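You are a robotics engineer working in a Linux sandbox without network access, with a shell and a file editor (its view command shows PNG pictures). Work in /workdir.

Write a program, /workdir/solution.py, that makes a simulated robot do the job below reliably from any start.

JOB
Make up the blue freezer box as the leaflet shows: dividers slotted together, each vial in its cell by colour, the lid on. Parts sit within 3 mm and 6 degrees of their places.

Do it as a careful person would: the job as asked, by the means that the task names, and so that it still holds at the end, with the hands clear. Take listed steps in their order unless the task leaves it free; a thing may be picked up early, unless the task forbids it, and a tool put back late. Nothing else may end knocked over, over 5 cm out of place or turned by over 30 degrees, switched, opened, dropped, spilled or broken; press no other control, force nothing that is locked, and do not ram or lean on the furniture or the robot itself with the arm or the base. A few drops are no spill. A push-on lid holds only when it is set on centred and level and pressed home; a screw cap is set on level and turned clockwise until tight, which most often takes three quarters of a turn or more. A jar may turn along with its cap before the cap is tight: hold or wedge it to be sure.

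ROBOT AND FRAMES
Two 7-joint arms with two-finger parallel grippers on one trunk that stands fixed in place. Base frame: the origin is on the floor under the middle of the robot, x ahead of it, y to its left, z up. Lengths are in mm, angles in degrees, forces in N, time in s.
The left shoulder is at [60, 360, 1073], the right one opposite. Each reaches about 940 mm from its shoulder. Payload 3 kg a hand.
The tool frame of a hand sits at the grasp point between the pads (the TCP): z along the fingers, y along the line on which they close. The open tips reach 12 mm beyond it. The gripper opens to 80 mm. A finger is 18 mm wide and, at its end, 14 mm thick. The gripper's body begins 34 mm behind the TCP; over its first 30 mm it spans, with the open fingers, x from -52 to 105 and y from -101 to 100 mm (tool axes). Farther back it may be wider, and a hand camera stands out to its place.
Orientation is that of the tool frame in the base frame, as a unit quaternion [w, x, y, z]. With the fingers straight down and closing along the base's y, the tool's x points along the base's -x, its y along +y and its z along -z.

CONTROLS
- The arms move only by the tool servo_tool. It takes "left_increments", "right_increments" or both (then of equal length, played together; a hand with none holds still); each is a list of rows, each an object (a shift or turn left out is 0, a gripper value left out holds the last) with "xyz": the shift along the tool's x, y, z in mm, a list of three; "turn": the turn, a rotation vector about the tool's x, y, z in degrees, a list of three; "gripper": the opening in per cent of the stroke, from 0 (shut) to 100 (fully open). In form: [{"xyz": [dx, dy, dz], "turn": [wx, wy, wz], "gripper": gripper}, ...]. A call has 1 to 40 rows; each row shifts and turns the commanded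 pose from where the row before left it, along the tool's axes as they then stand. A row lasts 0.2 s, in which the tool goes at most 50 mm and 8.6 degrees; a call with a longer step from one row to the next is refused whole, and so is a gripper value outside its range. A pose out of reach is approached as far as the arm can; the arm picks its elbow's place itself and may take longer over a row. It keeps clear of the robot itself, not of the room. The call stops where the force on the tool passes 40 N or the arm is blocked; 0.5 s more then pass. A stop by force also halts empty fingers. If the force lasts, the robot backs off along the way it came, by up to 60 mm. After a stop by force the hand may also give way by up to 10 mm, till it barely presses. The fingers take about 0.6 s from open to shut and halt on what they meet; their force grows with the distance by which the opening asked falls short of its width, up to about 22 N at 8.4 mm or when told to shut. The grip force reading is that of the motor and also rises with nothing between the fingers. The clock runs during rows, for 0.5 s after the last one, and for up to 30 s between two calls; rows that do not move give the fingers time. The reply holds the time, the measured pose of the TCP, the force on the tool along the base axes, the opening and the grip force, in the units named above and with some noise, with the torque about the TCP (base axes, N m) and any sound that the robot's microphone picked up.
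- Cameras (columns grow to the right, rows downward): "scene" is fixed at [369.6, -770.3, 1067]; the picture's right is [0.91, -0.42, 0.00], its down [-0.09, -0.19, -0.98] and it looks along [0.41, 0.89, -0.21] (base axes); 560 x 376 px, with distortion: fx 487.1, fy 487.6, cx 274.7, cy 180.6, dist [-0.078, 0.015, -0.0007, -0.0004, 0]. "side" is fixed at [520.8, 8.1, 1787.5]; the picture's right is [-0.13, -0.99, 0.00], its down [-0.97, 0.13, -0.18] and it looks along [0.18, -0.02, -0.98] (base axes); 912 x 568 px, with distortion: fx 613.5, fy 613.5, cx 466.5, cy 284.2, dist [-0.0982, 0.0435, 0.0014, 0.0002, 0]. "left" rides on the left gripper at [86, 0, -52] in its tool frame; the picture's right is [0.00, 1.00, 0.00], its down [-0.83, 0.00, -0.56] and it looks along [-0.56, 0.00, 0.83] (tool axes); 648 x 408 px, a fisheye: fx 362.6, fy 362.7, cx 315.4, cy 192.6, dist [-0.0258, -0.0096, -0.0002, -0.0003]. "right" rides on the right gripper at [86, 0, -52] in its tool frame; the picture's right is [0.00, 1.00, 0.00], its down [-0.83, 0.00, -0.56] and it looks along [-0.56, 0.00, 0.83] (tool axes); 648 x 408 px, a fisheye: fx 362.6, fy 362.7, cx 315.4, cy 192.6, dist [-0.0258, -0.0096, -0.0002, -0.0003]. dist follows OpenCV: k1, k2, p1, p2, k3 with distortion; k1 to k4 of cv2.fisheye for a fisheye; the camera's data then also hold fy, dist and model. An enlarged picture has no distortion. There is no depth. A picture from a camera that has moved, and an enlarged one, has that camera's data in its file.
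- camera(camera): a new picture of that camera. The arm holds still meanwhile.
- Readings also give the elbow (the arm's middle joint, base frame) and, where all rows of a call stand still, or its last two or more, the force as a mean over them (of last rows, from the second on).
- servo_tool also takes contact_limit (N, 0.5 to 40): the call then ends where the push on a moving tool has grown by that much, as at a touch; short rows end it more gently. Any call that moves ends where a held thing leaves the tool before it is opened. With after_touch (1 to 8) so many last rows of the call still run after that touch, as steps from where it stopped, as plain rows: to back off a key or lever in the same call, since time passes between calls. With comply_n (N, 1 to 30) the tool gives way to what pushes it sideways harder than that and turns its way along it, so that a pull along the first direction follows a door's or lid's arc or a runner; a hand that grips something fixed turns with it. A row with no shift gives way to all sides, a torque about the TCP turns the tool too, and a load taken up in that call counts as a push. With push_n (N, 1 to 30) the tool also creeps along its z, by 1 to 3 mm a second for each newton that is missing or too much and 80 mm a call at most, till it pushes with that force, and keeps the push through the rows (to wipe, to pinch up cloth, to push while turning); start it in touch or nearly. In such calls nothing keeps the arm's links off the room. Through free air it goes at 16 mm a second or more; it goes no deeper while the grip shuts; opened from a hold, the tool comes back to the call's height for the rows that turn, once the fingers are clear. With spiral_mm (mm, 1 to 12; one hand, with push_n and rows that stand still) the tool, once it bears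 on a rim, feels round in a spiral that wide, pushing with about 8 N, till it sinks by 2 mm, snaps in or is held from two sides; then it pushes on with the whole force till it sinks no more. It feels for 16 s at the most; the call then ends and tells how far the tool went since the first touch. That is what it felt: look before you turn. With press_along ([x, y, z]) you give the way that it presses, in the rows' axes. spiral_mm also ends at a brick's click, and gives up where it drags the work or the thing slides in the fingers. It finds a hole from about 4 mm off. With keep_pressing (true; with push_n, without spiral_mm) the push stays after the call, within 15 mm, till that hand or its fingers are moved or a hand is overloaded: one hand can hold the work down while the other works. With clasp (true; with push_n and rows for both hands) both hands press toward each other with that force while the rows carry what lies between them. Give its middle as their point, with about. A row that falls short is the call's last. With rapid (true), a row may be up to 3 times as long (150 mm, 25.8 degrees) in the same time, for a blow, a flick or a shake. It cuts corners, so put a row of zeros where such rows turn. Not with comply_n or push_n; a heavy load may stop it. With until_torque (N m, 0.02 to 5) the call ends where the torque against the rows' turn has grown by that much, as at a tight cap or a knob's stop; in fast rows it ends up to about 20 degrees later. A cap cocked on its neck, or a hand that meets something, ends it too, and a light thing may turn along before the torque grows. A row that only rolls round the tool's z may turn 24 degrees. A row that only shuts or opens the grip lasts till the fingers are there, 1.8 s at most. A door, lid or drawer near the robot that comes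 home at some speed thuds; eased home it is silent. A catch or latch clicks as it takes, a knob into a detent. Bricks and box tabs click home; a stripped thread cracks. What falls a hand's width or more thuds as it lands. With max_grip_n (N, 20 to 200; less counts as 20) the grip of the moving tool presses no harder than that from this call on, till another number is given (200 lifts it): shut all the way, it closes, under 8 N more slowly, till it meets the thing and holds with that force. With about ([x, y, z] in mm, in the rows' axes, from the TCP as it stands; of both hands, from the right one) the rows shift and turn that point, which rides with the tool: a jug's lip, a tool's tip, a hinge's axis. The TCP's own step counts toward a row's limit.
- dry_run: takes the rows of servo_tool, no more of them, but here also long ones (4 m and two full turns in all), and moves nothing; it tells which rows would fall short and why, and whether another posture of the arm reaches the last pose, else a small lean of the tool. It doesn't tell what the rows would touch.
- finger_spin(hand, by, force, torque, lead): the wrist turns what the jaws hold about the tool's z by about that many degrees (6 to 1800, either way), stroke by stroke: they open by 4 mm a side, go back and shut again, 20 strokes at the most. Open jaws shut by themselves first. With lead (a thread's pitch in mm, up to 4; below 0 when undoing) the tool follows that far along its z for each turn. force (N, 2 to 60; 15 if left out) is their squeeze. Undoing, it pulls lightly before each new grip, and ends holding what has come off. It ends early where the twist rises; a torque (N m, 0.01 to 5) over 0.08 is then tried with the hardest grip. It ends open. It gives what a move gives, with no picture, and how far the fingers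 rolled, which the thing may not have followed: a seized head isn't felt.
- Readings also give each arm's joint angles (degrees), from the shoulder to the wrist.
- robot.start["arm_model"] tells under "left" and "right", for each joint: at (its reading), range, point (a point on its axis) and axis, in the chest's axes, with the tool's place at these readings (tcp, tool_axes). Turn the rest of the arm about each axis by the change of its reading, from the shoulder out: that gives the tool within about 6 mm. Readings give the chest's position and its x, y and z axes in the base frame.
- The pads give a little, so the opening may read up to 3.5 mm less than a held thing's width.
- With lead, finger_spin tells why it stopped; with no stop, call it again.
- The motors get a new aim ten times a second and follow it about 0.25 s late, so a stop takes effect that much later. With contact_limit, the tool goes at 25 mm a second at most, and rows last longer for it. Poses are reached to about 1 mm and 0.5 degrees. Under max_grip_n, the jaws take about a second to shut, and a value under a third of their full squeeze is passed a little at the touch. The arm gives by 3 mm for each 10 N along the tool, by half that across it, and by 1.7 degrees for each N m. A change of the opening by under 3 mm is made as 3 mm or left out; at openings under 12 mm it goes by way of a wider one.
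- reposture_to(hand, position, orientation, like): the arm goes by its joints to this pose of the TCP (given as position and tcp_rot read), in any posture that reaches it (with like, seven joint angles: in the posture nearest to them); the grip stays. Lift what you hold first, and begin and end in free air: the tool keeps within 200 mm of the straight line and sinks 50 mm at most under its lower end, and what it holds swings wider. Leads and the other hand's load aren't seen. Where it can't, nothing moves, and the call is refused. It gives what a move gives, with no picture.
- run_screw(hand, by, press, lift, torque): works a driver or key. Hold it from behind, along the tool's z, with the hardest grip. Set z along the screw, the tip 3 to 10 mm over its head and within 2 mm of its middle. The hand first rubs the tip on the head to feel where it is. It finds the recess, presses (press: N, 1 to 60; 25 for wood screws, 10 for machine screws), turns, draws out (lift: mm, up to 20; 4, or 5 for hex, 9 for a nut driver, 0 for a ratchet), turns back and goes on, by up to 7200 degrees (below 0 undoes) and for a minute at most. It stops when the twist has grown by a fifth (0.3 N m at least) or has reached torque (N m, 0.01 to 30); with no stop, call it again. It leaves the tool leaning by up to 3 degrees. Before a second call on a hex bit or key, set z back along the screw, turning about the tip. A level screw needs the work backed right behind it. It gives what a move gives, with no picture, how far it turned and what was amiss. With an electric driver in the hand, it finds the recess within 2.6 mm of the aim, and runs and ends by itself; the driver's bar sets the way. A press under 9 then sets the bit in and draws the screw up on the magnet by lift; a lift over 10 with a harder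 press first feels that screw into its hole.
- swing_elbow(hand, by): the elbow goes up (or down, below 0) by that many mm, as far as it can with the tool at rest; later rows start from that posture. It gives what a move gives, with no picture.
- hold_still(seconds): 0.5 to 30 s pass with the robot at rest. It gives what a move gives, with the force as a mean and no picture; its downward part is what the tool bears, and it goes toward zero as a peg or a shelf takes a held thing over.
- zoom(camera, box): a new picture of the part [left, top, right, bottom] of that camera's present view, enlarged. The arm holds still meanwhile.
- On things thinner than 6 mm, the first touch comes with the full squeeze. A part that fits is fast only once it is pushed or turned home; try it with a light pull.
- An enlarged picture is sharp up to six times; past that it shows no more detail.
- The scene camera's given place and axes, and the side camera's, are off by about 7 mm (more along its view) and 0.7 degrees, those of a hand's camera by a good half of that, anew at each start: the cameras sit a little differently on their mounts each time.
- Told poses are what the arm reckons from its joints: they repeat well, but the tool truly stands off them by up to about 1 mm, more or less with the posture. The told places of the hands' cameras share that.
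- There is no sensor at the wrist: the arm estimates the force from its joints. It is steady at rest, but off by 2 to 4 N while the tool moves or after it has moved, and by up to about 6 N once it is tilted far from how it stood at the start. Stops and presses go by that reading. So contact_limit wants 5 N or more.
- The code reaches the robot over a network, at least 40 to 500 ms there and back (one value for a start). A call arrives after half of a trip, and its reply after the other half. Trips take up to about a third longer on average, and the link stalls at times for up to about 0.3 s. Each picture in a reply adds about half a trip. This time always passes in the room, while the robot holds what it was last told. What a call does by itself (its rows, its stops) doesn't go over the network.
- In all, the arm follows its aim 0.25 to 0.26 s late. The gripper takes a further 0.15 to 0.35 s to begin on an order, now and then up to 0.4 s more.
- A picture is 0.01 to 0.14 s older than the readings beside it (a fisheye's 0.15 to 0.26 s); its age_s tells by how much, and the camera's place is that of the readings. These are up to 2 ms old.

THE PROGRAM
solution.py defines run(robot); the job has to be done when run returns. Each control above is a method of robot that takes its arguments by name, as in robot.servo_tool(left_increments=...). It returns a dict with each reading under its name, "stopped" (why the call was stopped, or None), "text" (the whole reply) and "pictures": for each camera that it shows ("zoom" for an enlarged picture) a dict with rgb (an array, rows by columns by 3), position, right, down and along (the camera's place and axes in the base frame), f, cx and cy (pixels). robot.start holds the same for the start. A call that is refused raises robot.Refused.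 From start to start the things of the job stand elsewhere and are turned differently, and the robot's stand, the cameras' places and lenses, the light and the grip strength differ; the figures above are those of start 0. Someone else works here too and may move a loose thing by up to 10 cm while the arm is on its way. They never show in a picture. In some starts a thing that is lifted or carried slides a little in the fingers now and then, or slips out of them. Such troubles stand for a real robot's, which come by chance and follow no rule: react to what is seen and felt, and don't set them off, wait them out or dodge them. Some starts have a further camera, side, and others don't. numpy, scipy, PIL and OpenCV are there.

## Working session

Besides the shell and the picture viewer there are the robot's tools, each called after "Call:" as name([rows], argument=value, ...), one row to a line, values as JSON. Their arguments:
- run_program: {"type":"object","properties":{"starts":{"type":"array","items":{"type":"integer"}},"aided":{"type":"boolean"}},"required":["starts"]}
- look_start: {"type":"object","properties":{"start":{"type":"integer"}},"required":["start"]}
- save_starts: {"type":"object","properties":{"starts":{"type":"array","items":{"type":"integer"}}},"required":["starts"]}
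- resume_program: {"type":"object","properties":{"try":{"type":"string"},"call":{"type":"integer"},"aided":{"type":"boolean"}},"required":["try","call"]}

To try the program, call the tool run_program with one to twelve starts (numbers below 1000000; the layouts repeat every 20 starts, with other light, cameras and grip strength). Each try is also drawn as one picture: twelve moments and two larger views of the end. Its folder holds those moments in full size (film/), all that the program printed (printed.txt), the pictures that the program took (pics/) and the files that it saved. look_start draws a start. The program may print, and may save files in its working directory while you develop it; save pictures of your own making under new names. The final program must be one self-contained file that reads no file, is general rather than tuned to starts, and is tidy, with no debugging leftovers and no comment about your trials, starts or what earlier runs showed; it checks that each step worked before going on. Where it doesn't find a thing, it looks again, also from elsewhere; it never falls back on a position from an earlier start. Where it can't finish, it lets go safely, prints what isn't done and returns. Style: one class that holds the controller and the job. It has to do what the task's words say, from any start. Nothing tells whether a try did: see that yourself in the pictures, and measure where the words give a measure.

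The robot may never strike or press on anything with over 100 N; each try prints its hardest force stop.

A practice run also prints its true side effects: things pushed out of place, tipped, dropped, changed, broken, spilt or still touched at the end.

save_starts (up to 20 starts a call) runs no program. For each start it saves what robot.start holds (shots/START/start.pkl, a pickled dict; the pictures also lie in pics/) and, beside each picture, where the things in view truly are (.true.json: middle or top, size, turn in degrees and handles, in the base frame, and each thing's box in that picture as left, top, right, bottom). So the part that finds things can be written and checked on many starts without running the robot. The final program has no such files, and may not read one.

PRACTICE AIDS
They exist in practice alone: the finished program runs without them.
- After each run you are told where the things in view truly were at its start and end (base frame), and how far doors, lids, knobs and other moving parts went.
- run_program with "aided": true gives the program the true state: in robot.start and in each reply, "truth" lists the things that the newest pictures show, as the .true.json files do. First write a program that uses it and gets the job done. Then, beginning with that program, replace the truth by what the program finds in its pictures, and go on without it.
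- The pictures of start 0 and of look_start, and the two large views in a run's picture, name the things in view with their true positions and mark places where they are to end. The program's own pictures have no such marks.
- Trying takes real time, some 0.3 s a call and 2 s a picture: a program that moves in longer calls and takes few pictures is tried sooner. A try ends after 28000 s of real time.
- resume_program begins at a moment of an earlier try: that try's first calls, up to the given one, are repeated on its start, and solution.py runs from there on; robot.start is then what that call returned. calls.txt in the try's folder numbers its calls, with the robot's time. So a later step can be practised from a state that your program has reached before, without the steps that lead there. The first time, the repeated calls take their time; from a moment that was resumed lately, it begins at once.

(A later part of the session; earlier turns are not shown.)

```bash
cd /workdir && sed -n 1,430p src/a_core.py
```

```text
"""Make up the blue freezer box: long dividers, short dividers, vials, lid.

Every part has a small edge model that is fitted to the pictures of the hand
cameras. Over the box, the carrying hand and the free hand both look at the
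part and the box, so each part is aimed by where it truly hangs in the fingers.
Lengths are in mm, angles in degrees; a pose is a 4 x 4 matrix in the base frame.
"""
import collections
import functools
import itertools
import math
from types import SimpleNamespace

import cv2
import numpy as np
from numpy.linalg import inv, norm
from scipy.optimize import least_squares
from scipy.spatial.transform import Rotation

HANDS = ("left", "right")
OTHER = {"left": "right", "right": "left"}


# ---------------------------------------------------------------- frames

def frame(position=(0, 0, 0), turn=(0, 0, 0)):
    pose = np.eye(4)
    pose[:3, :3] = cv2.Rodrigues(np.radians(np.asarray(turn, float)))[0]
    pose[:3, 3] = position
    return pose


def spin(angle):
    return frame(turn=(0, 0, angle))


def raised(pose, height):
    return frame((0, 0, height)) @ pose


def moved(pose, points):
    return np.asarray(points, float) @ pose[:3, :3].T + pose[:3, 3]


def turn_of(pose):
    return Rotation.from_matrix(pose[:3, :3]).as_rotvec(degrees=True)


def share_of(step, share):
    return frame(step[:3, 3] * share, turn_of(step) * share)


def is_near(one, other):
    step = inv(one) @ other
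    return norm(step[:3, 3]) < 8 and norm(turn_of(step)) < 10


def yaw_of(pose):
    return math.degrees(math.atan2(pose[1, 0], pose[0, 0]))


def lean_of(pose):
    return math.degrees(math.acos(np.clip(pose[2, 2], -1, 1)))


def level(pose):
    return frame(pose[:3, 3], (0, 0, yaw_of(pose)))


def along(axis, position):
    """A pose whose z is the axis and whose y is level."""
    lean = math.degrees(math.atan2(math.hypot(axis[0], axis[1]), axis[2]))
    heading = math.degrees(math.atan2(axis[1], axis[0]))
    return frame(position, (0, 0, heading)) @ frame(turn=(0, lean, 0))


# ---------------------------------------------------------------- the kit
# A thing's x is its length, its z is up and its origin lies in its underside
# (the box's on its inner floor).

PITCH = 22.5
BOX_INSIDE = (56.05, 33.55)
BOX_RIBS = (52.5, 30.0)
BOX_FLOOR = 22.0
BOX_SHOULDER = 16.0
BOX_RIM = 30.0
BOARD_TOP = 10.0
DIVIDER_HEIGHT = 40.0
DIVIDER_THICKNESS = 2.5
VIAL_HEIGHT = 62.0
VIAL_RADIUS = 8.0
CAP_HEIGHT = 14.0
CAP_RADIUS = 8.65
LID_HEIGHT = 52.0
HANDLE_TOP = 66.0

# The leaflet's view from above, as cells to the right of and beyond the middle one.
PATTERN = {(0, 0): "green", (-1, 1): "red", (1, 1): "purple", (-2, 0): "yellow",
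           (2, 0): "yellow", (-1, -1): "purple", (1, -1): "red"}
HOLDERS = (("long divider", 0, 32), ("long divider", 0, 70),
           ("short divider", 45, -50), ("short divider", -45, -50),
           ("short divider", 45, -10), ("short divider", -45, -10))
HUES = {"red": (-30, 15), "yellow": (34, 72), "green": (118, 185),
        "purple": (241, 305), "blue": (202, 237)}


def pieces(lines, longest=9.0):
    """Cuts lines into short pieces, as an array n x 2 x 3."""
    out = []
    for start, end in np.asarray(lines, float):
        marks = np.linspace(start, end, 1 + math.ceil(norm(end - start) / longest))
        out += zip(marks[:-1], marks[1:])
    return np.array(out).reshape(-1, 2, 3)


def outline(half_x, half_y, z, x=0, y=0, corner=3):
    a, b = half_x - corner, half_y - corner
    return ([[(x - a, y + s * half_y, z), (x + a, y + s * half_y, z)] for s in (-1, 1)]
            + [[(x + s * half_x, y - b, z), (x + s * half_x, y + b, z)] for s in (-1, 1)])


def uprights(half_x, half_y, low, high):
    return [[(x, y, low), (x, y, high)] for x in (-half_x, half_x) for y in (-half_y, half_y)]


def cuboid(half_x, half_y, low, high, x=0, y=0):
    return [(x - half_x, y - half_y, low), (x + half_x, y + half_y, high)]


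def walls(half_x, half_y, high, inner=BOX_INSIDE):
    """Four solids from the inner half sizes out to these."""
    x, y = inner
    return ([cuboid(half_x, (half_y - y) / 2, 0, high, 0, s * (half_y + y) / 2) for s in (-1, 1)]
            + [cuboid((half_x - x) / 2, half_y, 0, high, s * (half_x + x) / 2) for s in (-1, 1)])


def shape(lines, solids, middle, rough=(), clear=(), longest=9.0):
    """Rough lines serve the search only; clear solids hide nothing."""
    every = np.array(list(solids) + list(clear), float)
    return SimpleNamespace(
        edges=pieces(lines, longest), rough=pieces(rough), middle=np.array([0, 0, middle], float),
        opaque=np.array(solids, float), solids=every,
        corners=np.array(list(itertools.product(*zip(every[:, 0].min(0), every[:, 1].max(0))))))


def divider_shape(half, slots, slots_up):
    def z(height):
        return height if slots_up else DIVIDER_HEIGHT - height

    thick = DIVIDER_THICKNESS / 2
    ends = [-half] + [s + side for s in slots for side in (-1.65, 1.65)] + [half]
    flat = [((-half + 2, z(0)), (half - 2, z(0)))]
    solids = [cuboid(half, thick, *sorted((z(0), z(19.5))))]
    for left, right in zip(ends[::2], ends[1::2]):
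        flat.append(((left + 2, z(40)), (right - 2, z(40))))
        flat += [((x, z(2 if abs(x) == half else 21)), (x, z(36.5))) for x in (left, right)]
        solids.append(cuboid((right - left) / 2, thick, *sorted((z(19.5), z(40))),
                             (left + right) / 2))
    lines = [[(x, y, height) for x, height in line] for line in flat for y in (-thick, thick)]
    return shape(lines, solids, 30)


def kit_shapes():
    holders = [(60 if kind == "long divider" else 37.5, x, y) for kind, x, y in HOLDERS]
    return {
        "box": shape(
            outline(58.25, 35.75, BOX_RIM) + outline(*BOX_INSIDE, BOX_RIM)
            + outline(55.25, 32.75, BOX_RIM - 0.8) + outline(61.5, 39, BOX_SHOULDER - 0.2),
            walls(58.25, 35.75, BOX_RIM) + walls(61.5, 39, BOX_SHOULDER - 0.2)
            + walls(75.75, 55.6, 6) + [cuboid(75.75, 55.6, -BOX_FLOOR, -1)],
            BOX_RIM, rough=outline(75.75, 55.6, 6) + outline(62, 39.5, 6),
            clear=walls(*BOX_INSIDE, BOX_RIM, BOX_RIBS)),
        "long divider": divider_shape(54.7, PITCH * np.arange(-1.5, 2), True),
        "short divider": divider_shape(32.2, PITCH * np.arange(-0.5, 1), False),
        "vial": shape([], [cuboid(7.5, 7.5, 0, VIAL_HEIGHT)], VIAL_HEIGHT - CAP_HEIGHT / 2),
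        "lid": shape(
            outline(61.5, 39, LID_HEIGHT) + outline(61.5, 39, 0) + uprights(61.5, 39, 3, 49)
            + 2 * (outline(21.6, 5.6, HANDLE_TOP - 0.4, corner=1.5)
                   + outline(21.6, 5.6, LID_HEIGHT + 0.4, corner=1.5)
                   + uprights(21.6, 5.6, LID_HEIGHT + 2, HANDLE_TOP - 2)),
            [cuboid(21.6, 5.6, LID_HEIGHT, HANDLE_TOP - 0.4)], 59,
            clear=[cuboid(61.5, 39, 0, LID_HEIGHT)]),
        "divider board": shape(
            outline(95, 90, BOARD_TOP)
            + [line for half, x, y in holders for line in outline(half, 6, 22, x, y)],
            [cuboid(95, 90, 0, BOARD_TOP)]
            + [cuboid(half, 2.2, 0, 22, x, y + s) for half, x, y in holders for s in (-3.8, 3.8)],
            BOARD_TOP, longest=15),
        "vial board": shape(
            outline(85, 100, BOARD_TOP) + outline(76, 33, 30, 0, -47),
            [cuboid(85, 100, 0, BOARD_TOP), cuboid(76, 33, 0, 30, 0, -47)], BOARD_TOP, longest=15),
        "leaflet": shape(outline(210, 148.5, 0), [cuboid(210, 148.5, -10, 0)], 0, longest=25),
    }


SHAPES = kit_shapes()
DIVIDERS = ("long divider", "short divider")
PARTS = DIVIDERS + ("vial", "lid")


def thing(kind, pose, colour=None):
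    """Its share is how much of its edges showed when it was last fitted to pictures."""
    return SimpleNamespace(kind=kind, pose=pose, colour=colour, shape=SHAPES[kind], share=0.0)


def without(items, *apart):
    return [item for item in items if all(item is not other for other in apart)]


def name_of(item):
    return f"{item.colour} vial" if item.kind == "vial" else item.kind


def twins_of(kind):
    """The turns after which a part looks the same."""
    return [spin(angle) for angle in range(0, 360, 15 if kind == "vial" else 180)]


def middle_of(item):
    return moved(item.pose, item.shape.middle)


def vial_edges(eye):
    """The outline of a vial as it shows from a point in its own frame."""
    heading, away = math.atan2(eye[1], eye[0]), math.hypot(eye[0], eye[1])
    neck = VIAL_HEIGHT - CAP_HEIGHT

    def point(radius, angle, z):
        return radius * math.cos(heading + angle), radius * math.sin(heading + angle), z

    lines = []
    for radius, low, high in ((VIAL_RADIUS, 1.5, neck), (CAP_RADIUS, neck, VIAL_HEIGHT)):
        side = math.acos(min(1.0, radius / away))
        top = high - 1
        if high == neck and eye[2] > neck:
            top -= 3.5 * (eye[2] - neck) / away
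        if top > low + 3:
            lines += [[point(radius, s * side, low + 1), point(radius, s * side, top)]
                      for s in (-1, 1)]
    for radius, z, whole in ((VIAL_RADIUS, 0, eye[2] < 0), (CAP_RADIUS, neck, False),
                             (CAP_RADIUS, VIAL_HEIGHT, eye[2] > VIAL_HEIGHT)):
        if z == 0 and away < 0.25 * eye[2]:
            continue
        angles = np.radians(np.arange(-180, 181, 30) if whole else np.arange(-75, 76, 30))
        lines += [[point(1.02 * radius, a, z), point(1.02 * radius, b, z)]
                  for a, b in zip(angles[:-1], angles[1:])]
    return pieces(lines, 7.0)


# ---------------------------------------------------------------- the hand
# In the tool frame.

STROKE = 80.0
PLAY = 10.0
FINGERS_DOWN = frame(turn=(0, 180, 0))
PAD_CORNERS = [(-9, 0, 9), (-6, 0, 12), (6, 0, 12), (9, 0, 9)]
CAMERA = frame((86, 0, -52), (0, -34.2, 0)) @ spin(90)


def finger_solids(opening):
    parts = ((9, 0, 14, -5.5, 9), (6, 0, 14, 9, 12), (9.5, 8, 18, -9, -5.5),
             (10, 10, 21.5, -15, -9), (11, 10, 25.5, -36, -15))
    return [cuboid(x, (outer - inner) / 2, low, high, 0, s * (opening + inner + outer) / 2)
            for x, inner, outer, low, high in parts for s in (-1, 1)]


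PALM_SOLIDS = [cuboid(17, 101, -40, -34), cuboid(23, 101, -128, -40), cuboid(44, 44, -210, -105),
               cuboid(12, 17, -84, -46, -42), cuboid(5, 16, -85, -49, 93),
               cuboid(12, 16, -78, -58, 93), cuboid(19, 16, -73, -65, 92),
               cuboid(25, 6, -100, -72, 50)]
HAND_BALLS = np.array([(0, y, z, 36) for y in (-75, -25, 25, 75) for z in (-60, -103)]
                      + [(0, y, -12, 24) for y in (-42, -14, 14, 42)]
                      + [(85, 0, -68, 30), (-35, 0, -65, 30), (45, 0, -88, 22), (0, 0, -150, 50)])
WRIST = (0, 0, -207)
LINK_RADIUS = 62.0
FOREARM_BULGE = (40, 55, 60)


def surface_points(solids, spacing):
    points = []
    for low, high in np.asarray(solids, float):
        axes = [np.linspace(a, b, 1 + math.ceil((b - a) / spacing)) for a, b in zip(low, high)]
        grid = np.stack(np.meshgrid(*axes), -1).reshape(-1, 3)
        points.append(grid[((grid == low) | (grid == high)).any(1)])
    return np.vstack(points)


PALM_POINTS = surface_points(PALM_SOLIDS, 11.0)
SHUT_FINGER_POINTS = surface_points(finger_solids(0.01), 4.0)


@functools.cache
def hand_points(*openings):
    return np.vstack([PALM_POINTS] + [SHUT_FINGER_POINTS + np.sign(SHUT_FINGER_POINTS)
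                                      * (0, opening / 2, 0) for opening in openings])


def hand_solids(opening):
    return np.array(finger_solids(opening) + PALM_SOLIDS)


def beyond(over):
    return (norm(np.maximum(over, 0), axis=-1) + np.minimum(over.max(-1), 0)).min(1)


def outside(points, solids):
    return beyond(np.maximum(solids[:, 0] - points[:, None], points[:, None] - solids[:, 1]))


def distances(points, item):
    """How far each point lies outside of the thing; below zero inside."""
    local = moved(inv(item.pose), points)
    if item.kind != "vial":
        return outside(local, item.shape.solids)
    return beyond(np.stack([np.hypot(local[:, 0], local[:, 1]) - CAP_RADIUS,
                            np.abs(local[:, 2] - VIAL_HEIGHT / 2) - VIAL_HEIGHT / 2], -1)[:, None])


def clearance(points, things, bench, radii=0.0, enough=15.0):
    """The least distance from balls at the points to the things and the bench, up to enough."""
    radii = np.broadcast_to(radii, len(points))
    least, reach = min(enough, (points[:, 2] - radii).min() - bench), enough + radii.max()
    for item in things:
        corners = moved(item.pose, item.shape.corners)
        near = ((points > corners.min(0) - reach) & (points < corners.max(0) + reach)).all(1)
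        if near.any():
            least = min(least, (distances(points[near], item) - radii[near]).min())
    return least


def grasp_at(place, depth, tilt, width, cost, pinch=False, askew=0):
    """A hold whose pads, tilted in their plane, reach that deep below the place's x-y plane.

    For more reach the pads may come askew: they turn the part to themselves as they shut.
    """
    tool = frame(turn=(0, tilt, 0)) @ FINGERS_DOWN
    tips = -moved(tool, PAD_CORNERS)[:, 2].min()
    return SimpleNamespace(pose=place @ raised(tool, tips - depth), width=width, pinch=pinch,
                           askew=frame(turn=(askew, 0, 0)), cost=cost + abs(tilt) / 60 + abs(askew))


def divider_grasps(kind):
    """By its faces from any edge, or, to take it up when it lies flat, pinched by two edges."""
    half = SHAPES[kind].solids[0, 1, 0]
    tabs = PITCH * np.arange(-(half // PITCH), half // PITCH + 1)
    tops = [(frame((x, 0, DIVIDER_HEIGHT)), abs(x) / 15) for x in tabs]
    rims = tops + [(frame((x, 0, 0), (0, 180, 0)), 5 + abs(x) / 15) for x in tabs]
    rims += [(frame((s * half, 0, DIVIDER_HEIGHT / 2), (0, s * 90, 0)), 5) for s in (-1, 1)]
    spans = [(x, DIVIDER_HEIGHT / 2, 0, DIVIDER_HEIGHT) for x in tabs]
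    spans += [(0, z, 90, 2 * half) for z in (10, 20, 30) if 2 * half + PLAY < STROKE]
    return ([grasp_at(rim, 12, tilt, DIVIDER_THICKNESS, cost)
             for rim, cost in rims for tilt in range(-60, 61, 15)]
            + [grasp_at(rim, 12, tilt, DIVIDER_THICKNESS, cost, askew=askew)
               for rim, cost in tops for tilt in range(-30, 31, 15) for askew in (-8, -4, 4, 8)]
            + [grasp_at(frame((x, 0, z), (90, 0, 0)) @ spin(turn + flip), DIVIDER_THICKNESS / 2,
                        tilt, width, 7 + abs(tilt) / 8, pinch=True)
               for x, z, turn, width in spans for flip in (0, 180)
               for tilt in (-24, -12, 0, 12, 24)])


def vial_grasps():
    """Round the cap from above; or, clear of what it lies on, from one side or by its ends."""
    cap = frame(SHAPES["vial"].middle)
    return ([grasp_at(cap, 7.5, tilt, 2 * CAP_RADIUS, 0) for tilt in range(-45, 46, 15)]
            + [grasp_at(frame((0, 0, z), (0, s * 90, 0)), 5.2, -s * tilt, 2 * radius, cost)
               for z, radius, cost in ((cap[2, 3], CAP_RADIUS, 1), (35, VIAL_RADIUS, 2),
                                       (18, VIAL_RADIUS, 3))
               for s in (-1, 1) for tilt in (-15, 0, 15, 30, 37.5, 45, 52.5, 60)]
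            + [grasp_at(frame((0, 0, VIAL_HEIGHT / 2), (0, 90, 0)) @ spin(turn), depth, tilt,
                        VIAL_HEIGHT, cost) for depth, cost in ((5.2, 6), (-3, 8))
               for turn in (-90, 90) for tilt in (-30, -15, 0, 15, 30)])


def lid_grasps():
    return [grasp_at(frame((0, 0, HANDLE_TOP), (0, 0, turn)), 12.5, tilt, width, cost)
            for turn, width, cost in ((0, 12, 0), (90, 44, 1)) for tilt in range(-60, 61, 15)]


def usable(kind, grasps):
    return sorted((grasp for grasp in grasps
                   if distances(moved(grasp.pose, PALM_POINTS), thing(kind, np.eye(4))).min() > 4),
                  key=lambda grasp: grasp.cost)


GRASPS = {kind: usable(kind, grasps) for kind, grasps in zip(
    PARTS, [*map(divider_grasps, DIVIDERS), vial_grasps(), lid_grasps()])}


# ---------------------------------------------------------------- pictures

def make_view(picture):
    told = np.eye(4)
    u, _, vt = np.linalg.svd(np.array([picture["right"], picture["down"], picture["along"]]).T)
    told[:3, :3], told[:3, 3] = u @ vt, picture["position"]
    rgb = np.ascontiguousarray(picture["rgb"][..., :3])
    return SimpleNamespace(
        rgb=rgb, told=told, pose=told, hands=[],
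        tones=cv2.GaussianBlur(np.sqrt(rgb.astype(np.float32) + 8), (0, 0), 0.7),
        focal=np.array([picture["f"], picture.get("fy", picture["f"])]),
        centre=np.array([picture["cx"], picture["cy"]]), size=np.array(rgb.shape[1::-1]),
        fisheye=picture["dist"] if picture.get("model") == "fisheye" else None)


def remounted(view, mount):
    """The pose of a hand's view, corrected for how its camera truly sits."""
    return view.camera @ mount @ inv(view.camera) @ view.told


def fisheye_gain(view, angle):
    return 1 + sum(k * angle ** (2 * n + 2) for n, k in enumerate(view.fisheye))


def project(view, points):
    local = (np.asarray(points, float) - view.pose[:3, 3]) @ view.pose[:3, :3]
    if view.fisheye is None:
        scale = 1 / np.maximum(local[..., 2], 1.0)
    else:
        off = np.hypot(local[..., 0], local[..., 1]) + 1e-9
        angle = np.minimum(np.arctan2(off, local[..., 2]), 1.5)
        scale = angle * fisheye_gain(view, angle) / off
    return view.centre + view.focal * local[..., :2] * scale[..., None]


def rays(view, pixels):
    flat = (np.asarray(pixels, float) - view.centre) / view.focal
    off = norm(flat, axis=-1, keepdims=True) + 1e-9
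    angle = np.arctan(off)
    if view.fisheye is not None:
        for _ in range(8):
            angle = off / fisheye_gain(view, angle)
```

```bash
cd /workdir && sed -n 430,860p src/a_core.py
```

```text
            angle = off / fisheye_gain(view, angle)
    return np.concatenate([flat / off * np.sin(angle), np.cos(angle)], -1) @ view.pose[:3, :3].T


def on_plane(view, pixels, height):
    way = rays(view, pixels)
    return view.pose[:3, 3] + way * (height - view.pose[2, 3]) / np.minimum(way[..., 2:], -0.05)


def inside(view, pixels, margin=2):
    return ((pixels >= margin) & (pixels < view.size - margin)).all(-1)


def sample(image, pixels):
    grid = pixels.reshape(-1, pixels.shape[-2], 2).astype(np.float32)
    out = cv2.remap(image, grid[..., 0], grid[..., 1], cv2.INTER_CUBIC,
                    borderMode=cv2.BORDER_REPLICATE)
    return out.reshape(pixels.shape[:-1] + image.shape[2:])


def hidden(view, points, things):
    """Which points have a thing or a hand between them and the camera."""
    out = np.zeros(len(points), bool)
    for pose, solids in [(item.pose, item.shape.opaque) for item in things] + view.hands:
        back = inv(pose)
        start = moved(back, points)[:, None]
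        way = moved(back, view.pose[:3, 3]) - start + 1e-9
        way *= 1 - 25 / norm(way, axis=-1, keepdims=True)
        a, b = (solids[:, 0] + 0.12 - start) / way, (solids[:, 1] - 0.12 - start) / way
        enter, leave = np.minimum(a, b).max(-1), np.maximum(a, b).min(-1)
        out |= ((enter < leave) & (leave > 0) & (enter < 1)).any(1)
    return out


def visible_edges(view, item, others, rough=False):
    if item.kind == "vial":
        edges = vial_edges(moved(inv(item.pose), view.pose[:3, 3]))
    else:
        edges = np.vstack([item.shape.edges, item.shape.rough]) if rough else item.shape.edges
        others = others + [item]
    ends = moved(item.pose, edges)
    pixels = project(view, ends)
    keep = inside(view, pixels).all(1) & (norm(pixels[:, 1] - pixels[:, 0], axis=1) > 2)
    return edges[keep & ~hidden(view, ends.reshape(-1, 3), others).reshape(-1, 2).any(1)]


def scan(view, ends, reach):
    """Looks across each piece for image edges, up to reach pixels to both sides."""
    shares = np.linspace(0.06, 0.94, 8)[:, None]
    line = project(view, ends[:, :1] + (ends[:, 1:] - ends[:, :1]) * shares)
    normal = (line[:, -1] - line[:, 0])[:, ::-1] * (-1, 1)
    normal /= norm(normal, axis=1, keepdims=True) + 1e-9
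    offsets = 0.5 * np.arange(-2 * math.ceil(reach) - 2, 2 * math.ceil(reach) + 3)
    tones = sample(view.tones, line[:, :, None] + normal[:, None, None] * offsets[:, None]).mean(1)
    slope = norm(tones[:, 2:] - tones[:, :-2], axis=-1)
    before, at, after = slope[:, :-2], slope[:, 1:-1], slope[:, 2:]
    strength = np.where((at > before) & (at >= after), at ** 2 / (at ** 2 + 0.3 ** 2), 0)
    strength *= 0.7 + 0.3 * np.minimum(at / 2, 1)
    exact = offsets[2:-2] + 0.25 * (before - after) / np.minimum(before - 2 * at + after, -1e-6)
    return SimpleNamespace(normal=normal, offsets=offsets[2:-2], exact=exact, strength=strength)


def nudged(item, step):
    middle = item.shape.middle
    return item.pose @ frame(middle + step[:3], step[3:]) @ frame(-middle)


def slopes(view, item, edges):
    """Pixels that each piece moves for a unit step of the thing, as an array n x 2 x 6."""
    points = edges.mean(1)
    here = project(view, moved(item.pose, points))
    return np.stack([project(view, moved(nudged(item, step), points)) - here
                     for step in 0.1 * np.eye(6)], -1) / 0.1


def search(views, item, others, spread):
    """Shifts the thing, within the spread, to where most of its edges meet image edges."""
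    scans = []
    for view in views:
        edges = visible_edges(view, item, others, rough=True)
        if len(edges):
            gain = slopes(view, item, edges) * spread
            reach = min(90.0, 3 + 1.2 * np.percentile(norm(gain, axis=(1, 2)), 80))
            found = scan(view, moved(item.pose, edges), reach)
            scans.append((np.einsum("ni,nik->nk", found.normal, gain), found.strength))
    if not scans:
        return
    swing = np.maximum(np.sqrt((np.vstack([gain for gain, _ in scans]) ** 2).mean(0)), 0.5)
    random = np.random.default_rng(0)
    steps = np.vstack([np.zeros(6), random.normal(0, 0.5, (12000, 6))])
    for blur, keep in ((max(2.0, swing.max() / 8), 60), (max(1.5, swing.max() / 16), 25),
                       (1.3, 10), (0.9, 5), (0.9, 1)):
        score = -0.01 * (steps ** 2).sum(1)
        count = sum(len(gain) for gain, _ in scans)
        for gain, strength in scans:
            wide, width = strength.copy(), strength.shape[1]
            for k in range(1, min(width, int(5 * blur))):
                fade = math.exp(-0.5 * (0.5 * k / blur) ** 2)
                wide[:, k:] = np.maximum(wide[:, k:], fade * strength[:, :-k])
                wide[:, :-k] = np.maximum(wide[:, :-k], fade * strength[:, k:])
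            wide[:, [0, -1]] = 0
            index = np.clip(np.rint(2 * steps @ gain.T).astype(int) + width // 2, 0, width - 1)
            score += wide[np.arange(len(gain)), index].sum(1) / count
        best = steps[np.argsort(-score)[:keep]]
        jitter = random.normal(0, 1, (4000 // keep, keep, 6)) * np.minimum(0.7 * blur / swing, 0.4)
        steps = np.vstack([best, (best + jitter * random.random((4000 // keep, keep, 1)))
                           .reshape(-1, 6)])
    item.pose = nudged(item, best[0] * spread)


def match(view, item, others, reach):
    """The image edge that lies nearest to each visible piece."""
    edges = visible_edges(view, item, others)
    if not len(edges):
        return None
    found = scan(view, moved(item.pose, edges), reach)
    pick = (found.strength * np.exp(-2 * (found.offsets / reach) ** 2)).argmax(1)
    rows = np.arange(len(edges))
    offset = found.exact[rows, pick].clip(-reach, reach)
    pixels = project(view, moved(item.pose, edges.mean(1))) + found.normal * offset[:, None]
    return SimpleNamespace(view=view, edges=edges, normal=found.normal, offset=offset,
                           pixels=pixels, strength=found.strength[rows, pick])


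def fit(views, item, things, spread):
    """Fits the thing's pose to the views and tells the share of its edges that show there.

    The spread is how far it may be off along and about its own axes.
    """
    spread = np.asarray(spread, float)
    others = without(things, item)
    start = item.pose
    search(views, item, others, spread)
    search(views, item, others, np.minimum(spread, 0.5 + spread / 4))
    for reach in (3, 2, 2, 2):
        matches = [m for m in (match(view, item, others, reach) for view in views) if m]
        if not matches:
            return 0.0
        gain = np.vstack([np.einsum("ni,nik->nk", m.normal, slopes(m.view, item, m.edges))
                          for m in matches])
        offset = np.concatenate([m.offset for m in matches])
        strength = np.concatenate([m.strength for m in matches])
        gone = inv(start) @ item.pose
        gone = np.r_[moved(gone, item.shape.middle) - item.shape.middle, turn_of(gone)]
        step, hold = np.zeros(6), (2 / spread) ** 2
        for _ in range(4):
            weight = strength / (1 + ((offset - gain @ step) / 0.7) ** 2)
            step = np.linalg.solve(gain.T * weight @ gain + np.diag(hold),
                                   gain.T @ (weight * offset) - hold * gone)
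        item.pose = nudged(item, step)
    agree = np.minimum(2 * strength, 1) * np.exp(-0.5 * (offset - gain @ step) ** 2)
    item.share = agree.sum() / max(len(agree), 12)
    return item.share


def calibration(sightings, box):
    """The box's pose, each camera's seat on its hand and each hand's offset from its readings.

    They best explain the sightings: for each hand, views with the box's pose as seen in them.
    """
    middle = frame(SHAPES["box"].middle)

    def unpack(guess):
        hands = dict(zip(HANDS, guess[4:].reshape(2, 3, 3)))
        return (level(box) @ frame(guess[:3], (0, 0, guess[3])),
                {hand: frame(*hands[hand][:2]) for hand in HANDS},
                {hand: hands[hand][2] for hand in HANDS})

    def errors(guess):
        pose, mounts, offsets = unpack(guess)
        out = [guess[4:] / np.tile((3, 3, 7, 0.3, 0.3, 0.3, 0.8, 0.8, 0.5), 2)]
        for hand in HANDS:
            for view, seen in sightings[hand]:
                camera = frame(offsets[hand]) @ remounted(view, mounts[hand])
                due, found = inv(camera) @ pose @ middle, inv(view.pose) @ seen @ middle
                out += [(due - found)[:3, 3] / (0.4, 0.4, 0.8),
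                        turn_of(due @ inv(found)) / (0.4, 0.4, 0.15)]
        return np.concatenate(out)

    solution = least_squares(errors, np.zeros(22), loss="soft_l1", f_scale=1.5)
    misfit = np.abs(solution.fun)
    if max(misfit[:18].max(), np.percentile(misfit, 90)) > 4:
        raise RuntimeError("the pictures of the box do not agree")
    return unpack(solution.x)


def has_hue(hue, colour):
    low, high = HUES[colour]
    return (hue - low) % 360 < high - low


def colour_mask(rgb, colour):
    hue, saturation, value = cv2.split(cv2.cvtColor(
        cv2.GaussianBlur(rgb, (0, 0), 0.8).astype(np.float32) / 255, cv2.COLOR_RGB2HSV))
    strong = (saturation > 0.66) & (value > 0.1)
    if colour != "blue":
        strong |= saturation * value > 0.38
    return strong & has_hue(hue, colour)


def tinted(views, item, others):
    """Whether a vial's cap or the lid's handle has its colour in a view that sees it."""
    point, votes = middle_of(item)[None], []
    for view in views:
        pixel = project(view, point)
        if inside(view, pixel)[0] and not hidden(view, point, others)[0]:
            grid = np.mgrid[-1:1:7j, -1:1:7j].T * 4 * view.focal / norm(point - view.pose[:3, 3])
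            hue, saturation, _ = cv2.split(cv2.cvtColor(
                sample(view.rgb, pixel + grid).astype(np.float32) / 255, cv2.COLOR_RGB2HSV))
            votes.append((has_hue(hue, item.colour) & (saturation > 0.35)).mean() > 0.3)
    return any(votes) or not votes


def gleam(views, divider):
    """How many times as bright as the pictures on the whole a divider's upper edge is."""
    points = moved(divider.pose, [[(x, 0, DIVIDER_HEIGHT) for x in (-PITCH, 0, PITCH)]])
    return np.median([sample(view.rgb, project(view, points)).min(-1)
                      / (1 + np.median(view.rgb.min(-1))) for view in views])


def blobs(view, colour):
    """Patches of a colour, each with its outline, its ray and its solid angle."""
    mask = cv2.morphologyEx(colour_mask(view.rgb, colour).astype(np.uint8), cv2.MORPH_OPEN,
                            np.ones((3, 3), np.uint8))
    out = []
    for contour in cv2.findContours(mask, cv2.RETR_EXTERNAL, cv2.CHAIN_APPROX_NONE)[0]:
        moments = cv2.moments(cv2.convexHull(contour))
        if moments["m00"] >= 12:
            centre = np.array([moments["m10"], moments["m01"]]) / moments["m00"]
            ray, right, below = rays(view, centre + np.array([(0, 0), (1, 0), (0, 1)]))
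            area = (moments["m00"] + len(contour) / 2) * norm(np.cross(right - ray, below - ray))
            out.append(SimpleNamespace(view=view, contour=contour[:, 0], ray=ray, area=area))
    return out


def spots(views, colour, areas, miss):
    """Places where patches of a colour and of a size in square mm agree between views."""
    patches = [patch for view in views for patch in blobs(view, colour)]

    def crossing(group):
        across = [np.eye(3) - np.outer(p.ray, p.ray) for p in group]
        return np.linalg.solve(sum(across) + 1e-9 * np.eye(3),
                               sum(a @ p.view.pose[:3, 3] for a, p in zip(across, group)))

    def error(patch, point):
        way = point - patch.view.pose[:3, 3]
        sized = way @ patch.ray > 0 and areas[0] < patch.area * (way @ way) < areas[1]
        return norm(np.cross(way, patch.ray)) if sized else np.inf

    found = []
    for pair in itertools.combinations(patches, 2):
        if pair[0].view is pair[1].view or pair[0].ray @ pair[1].ray > 0.99:
            continue
        point = crossing(pair)
        if max(error(patch, point) for patch in pair) < miss:
            nearest = [min((p for p in patches if p.view is view), default=None,
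                           key=lambda p: error(p, point)) for view in views]
            group = [p for p in nearest if p and error(p, point) < 1.5 * miss]
            point = crossing(group)
            found.append(SimpleNamespace(point=point, patches=group, rank=sum(
                max(0.0, 1 - error(p, point) / (3 * miss)) for p in group)))
    return sorted(found, key=lambda spot: -spot.rank)


def distinct(found):
    """Drops the spots that rest on patches which better spots have used."""
    used, out = set(), []
    for spot in found:
        if sum(id(patch) not in used for patch in spot.patches) >= 2:
            used.update(map(id, spot.patches))
            out.append(spot)
    return out


def long_way(spot):
    """The heading of the longer side of a spot's outline seen from above."""
    sides = []
    for patch in spot.patches:
        flat = on_plane(patch.view, patch.contour, spot.point[2])[:, :2].astype(np.float32)
        _, (width, height), angle = cv2.minAreaRect(flat)
        sides.append(np.exp(2j * math.radians(angle if width > height else angle + 90)))
    return math.degrees(np.angle(sum(sides))) / 2


def warmth(rgb):
    return (rgb[..., 0] - rgb[..., 2]) / (rgb[..., 0] + rgb[..., 2] + 40) / 0.08


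def whiteness(rgb):
    white = rgb.min(-1) / np.percentile(rgb.min(-1), 97)
    return np.maximum(white, 0.75) / 0.1


def brightness(rgb):
    return np.log(rgb.min(-1) + 20) / 0.12


def face_guesses(views, half, feature, start, reach, count):
    """Poses of a rectangle that has more of the feature than its margin all round.

    They lie within the reach of the start: shifts in x, y and z, and turns about z, y and x.
    """
    scale = math.sqrt(min(half))
    rim = pieces(outline(*half, 0), max(half) / 2.5).mean(1)
    outward = np.sign(rim) * (np.abs(rim) > np.r_[half, 1] - 1e-6)
    bands = np.stack([rim + outward * scale * width for width in (-0.53, -1.57, 0.53, 1.57)])
    maps = [feature(cv2.GaussianBlur(view.rgb.astype(np.float32), (0, 0), 1.2)) for view in views]

    def turns(trials):
        return Rotation.from_euler("ZYX", trials[..., 3:], degrees=True).as_matrix() @ start[:3, :3]

    def score(trials):
        points = (np.einsum("nij,bkj->nbki", turns(trials), bands)
                  + trials[:, None, None, :3] + start[:3, 3])
        total = 0
        for view, values in zip(views, maps):
            pixels = project(view, points)
            column, row = np.moveaxis(np.rint(pixels).clip(0, view.size - 1).astype(int), -1, 0)
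            value = values[row, column]
            total += ((value[:, :2] - value[:, 2:]).clip(-1, 1).mean(1)
                      * inside(view, pixels).all(1)).mean(1)
        return total

    random = np.random.default_rng(0)
    trials = random.uniform(-1, 1, (1000 * np.count_nonzero(reach) ** 2 + 8000, 6)) * reach
    cell = np.r_[np.full(3, 1.7 * scale), 20]
    step = np.minimum(np.r_[np.full(3, 1.1 * scale), 7, 10, 20], reach)
    for keep in (600, 400, 200, 100, 100):
        scores = np.concatenate([score(part) for part in np.array_split(trials, 30)])
        trials = trials[np.argsort(-scores)[:8 * keep]]
        firsts = np.unique(np.rint(trials[:, :4] / cell), axis=0, return_index=True)[1]
        best = trials[np.sort(firsts)[:keep]]
        trials = np.vstack([best] + [best + random.normal(0, step, best.shape) for _ in range(12)])
        step = 0.7 * step
    guesses = []
    for trial in best:
        if all(norm((trial - other)[:4] / cell) > 1.2 for other in guesses):
            guesses.append(trial)
    return [frame(start[:3, 3] + trial[:3], turn_of(turns(trial))) for trial in guesses[:count]]


# ---------------------------------------------------------------- the arm

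def make_arm(model, chest):
    axes = np.array(model["axis"], float)
    tool = np.eye(4)
    u, _, vt = np.linalg.svd(np.array(model["tool_axes"]).T)
    tool[:3, :3], tool[:3, 3] = u @ vt, model["tcp"]
    return SimpleNamespace(
        at=np.array(model["at"]), limits=np.array(model["range"]), chest=chest, tool=tool,
        points=np.array(model["point"], float), axes=axes / norm(axes, axis=1, keepdims=True))


def forward(arm, joints):
    """The tool's pose and each joint's point and axis."""
    pose, points, axes = arm.chest, [], []
    for point, axis, angle in zip(arm.points, arm.axes, joints - arm.at):
        points.append(moved(pose, point))
        axes.append(pose[:3, :3] @ axis)
        link = frame(turn=axis * angle)
        link[:3, 3] = point - link[:3, :3] @ point
        pose = pose @ link
    return pose @ arm.tool, np.array(points), np.array(axes)


def stretch(arm, tool):
    """About how far the wrist is from the shoulder at this pose of the tool."""
    way = moved(arm.chest, arm.points[0]) - moved(tool, WRIST)
    lengthwise = way @ tool[:3, 2]
    return math.hypot(lengthwise, norm(way - lengthwise * tool[:3, 2]) - 88)


def inverse(arm, tool):
    """Joint angles with the elbow up and room to each limit, or None."""
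    way = tool[:3, 3] - moved(arm.chest, arm.points[0])
    heading = math.degrees(math.atan2(way[1], way[0])) * arm.axes[0, 2]
    rest = np.array([heading, 20, 0, 110, 0, 50, 0.0])
    pull = np.array([0.3, 0.05, 1, 0.05, 0.3, 0.05, 0]) ** 2
    low, high = arm.limits[:, 0] + 8, arm.limits[:, 1] - 8
    low[3] = 36
    joints = rest.copy()
    pose, _, axes = forward(arm, joints)
    joints[6] = math.degrees(math.atan2(np.cross(pose[:3, 1], tool[:3, 1]) @ axes[6],
                                        pose[:3, 1] @ tool[:3, 1]))
    for count in range(45):
        pose, points, axes = forward(arm, joints)
        error = np.r_[(tool[:3, 3] - pose[:3, 3]) / 300,
                      cv2.Rodrigues(tool[:3, :3] @ pose[:3, :3].T)[0].ravel()]
        if count > 14 and norm(error) < 5e-4:
            middle = arm.limits[6].mean()
            joints[6] = (joints[6] - middle + 180) % 360 - 180 + middle
            return joints if low[6] < joints[6] < high[6] else None
        gain = np.vstack([np.cross(axes, pose[:3, 3] - points).T / 300, axes.T])
        weight = pull * (0.02 if count < 14 else 0)
        step = np.linalg.solve(gain.T @ gain + np.diag(weight + 5e-4),
                               gain.T @ error + weight * np.radians(rest - joints))
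        joints += np.degrees(step) * min(1, 0.4 / (np.abs(step).max() + 1e-9))
        joints[:6] = joints[:6].clip(low[:6], high[:6])
    return None


def arm_balls(arm, joints):
    """The centres and radii of balls that wrap the arm and the hand."""
    tool, points, axes = forward(arm, joints)
    forearm = np.linspace(points[3], points[4], 7)
    links = np.vstack([np.linspace(points[0], points[3], 4), forearm,
                       forearm[-3:] - np.outer(FOREARM_BULGE, axes[5]),
                       np.linspace(points[4], moved(tool, WRIST), 3)[1:]])
    return (np.vstack([links, moved(tool, HAND_BALLS[:, :3])]),
            np.r_[np.full(len(links), LINK_RADIUS), HAND_BALLS[:, 3]])


def links_of(balls):
    centres, radii = balls
    return centres[radii == LINK_RADIUS], radii[radii == LINK_RADIUS]


def gap_between(one, other):
    return (norm(one[0][:, None] - other[0], axis=-1) - one[1][:, None] - other[1]).min()


def aiming(target, distance, heading, slant, roll=0):
    """The tool pose whose camera looks at the target, slant degrees off straight down."""
    tool = (spin(heading) @ frame(turn=(0, 34.2 - slant, 0)) @ FINGERS_DOWN
            @ frame(turn=roll * CAMERA[:3, 2]))
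    camera = tool @ CAMERA
    return frame(target - distance * camera[:3, 2] - camera[:3, 3]) @ tool
```

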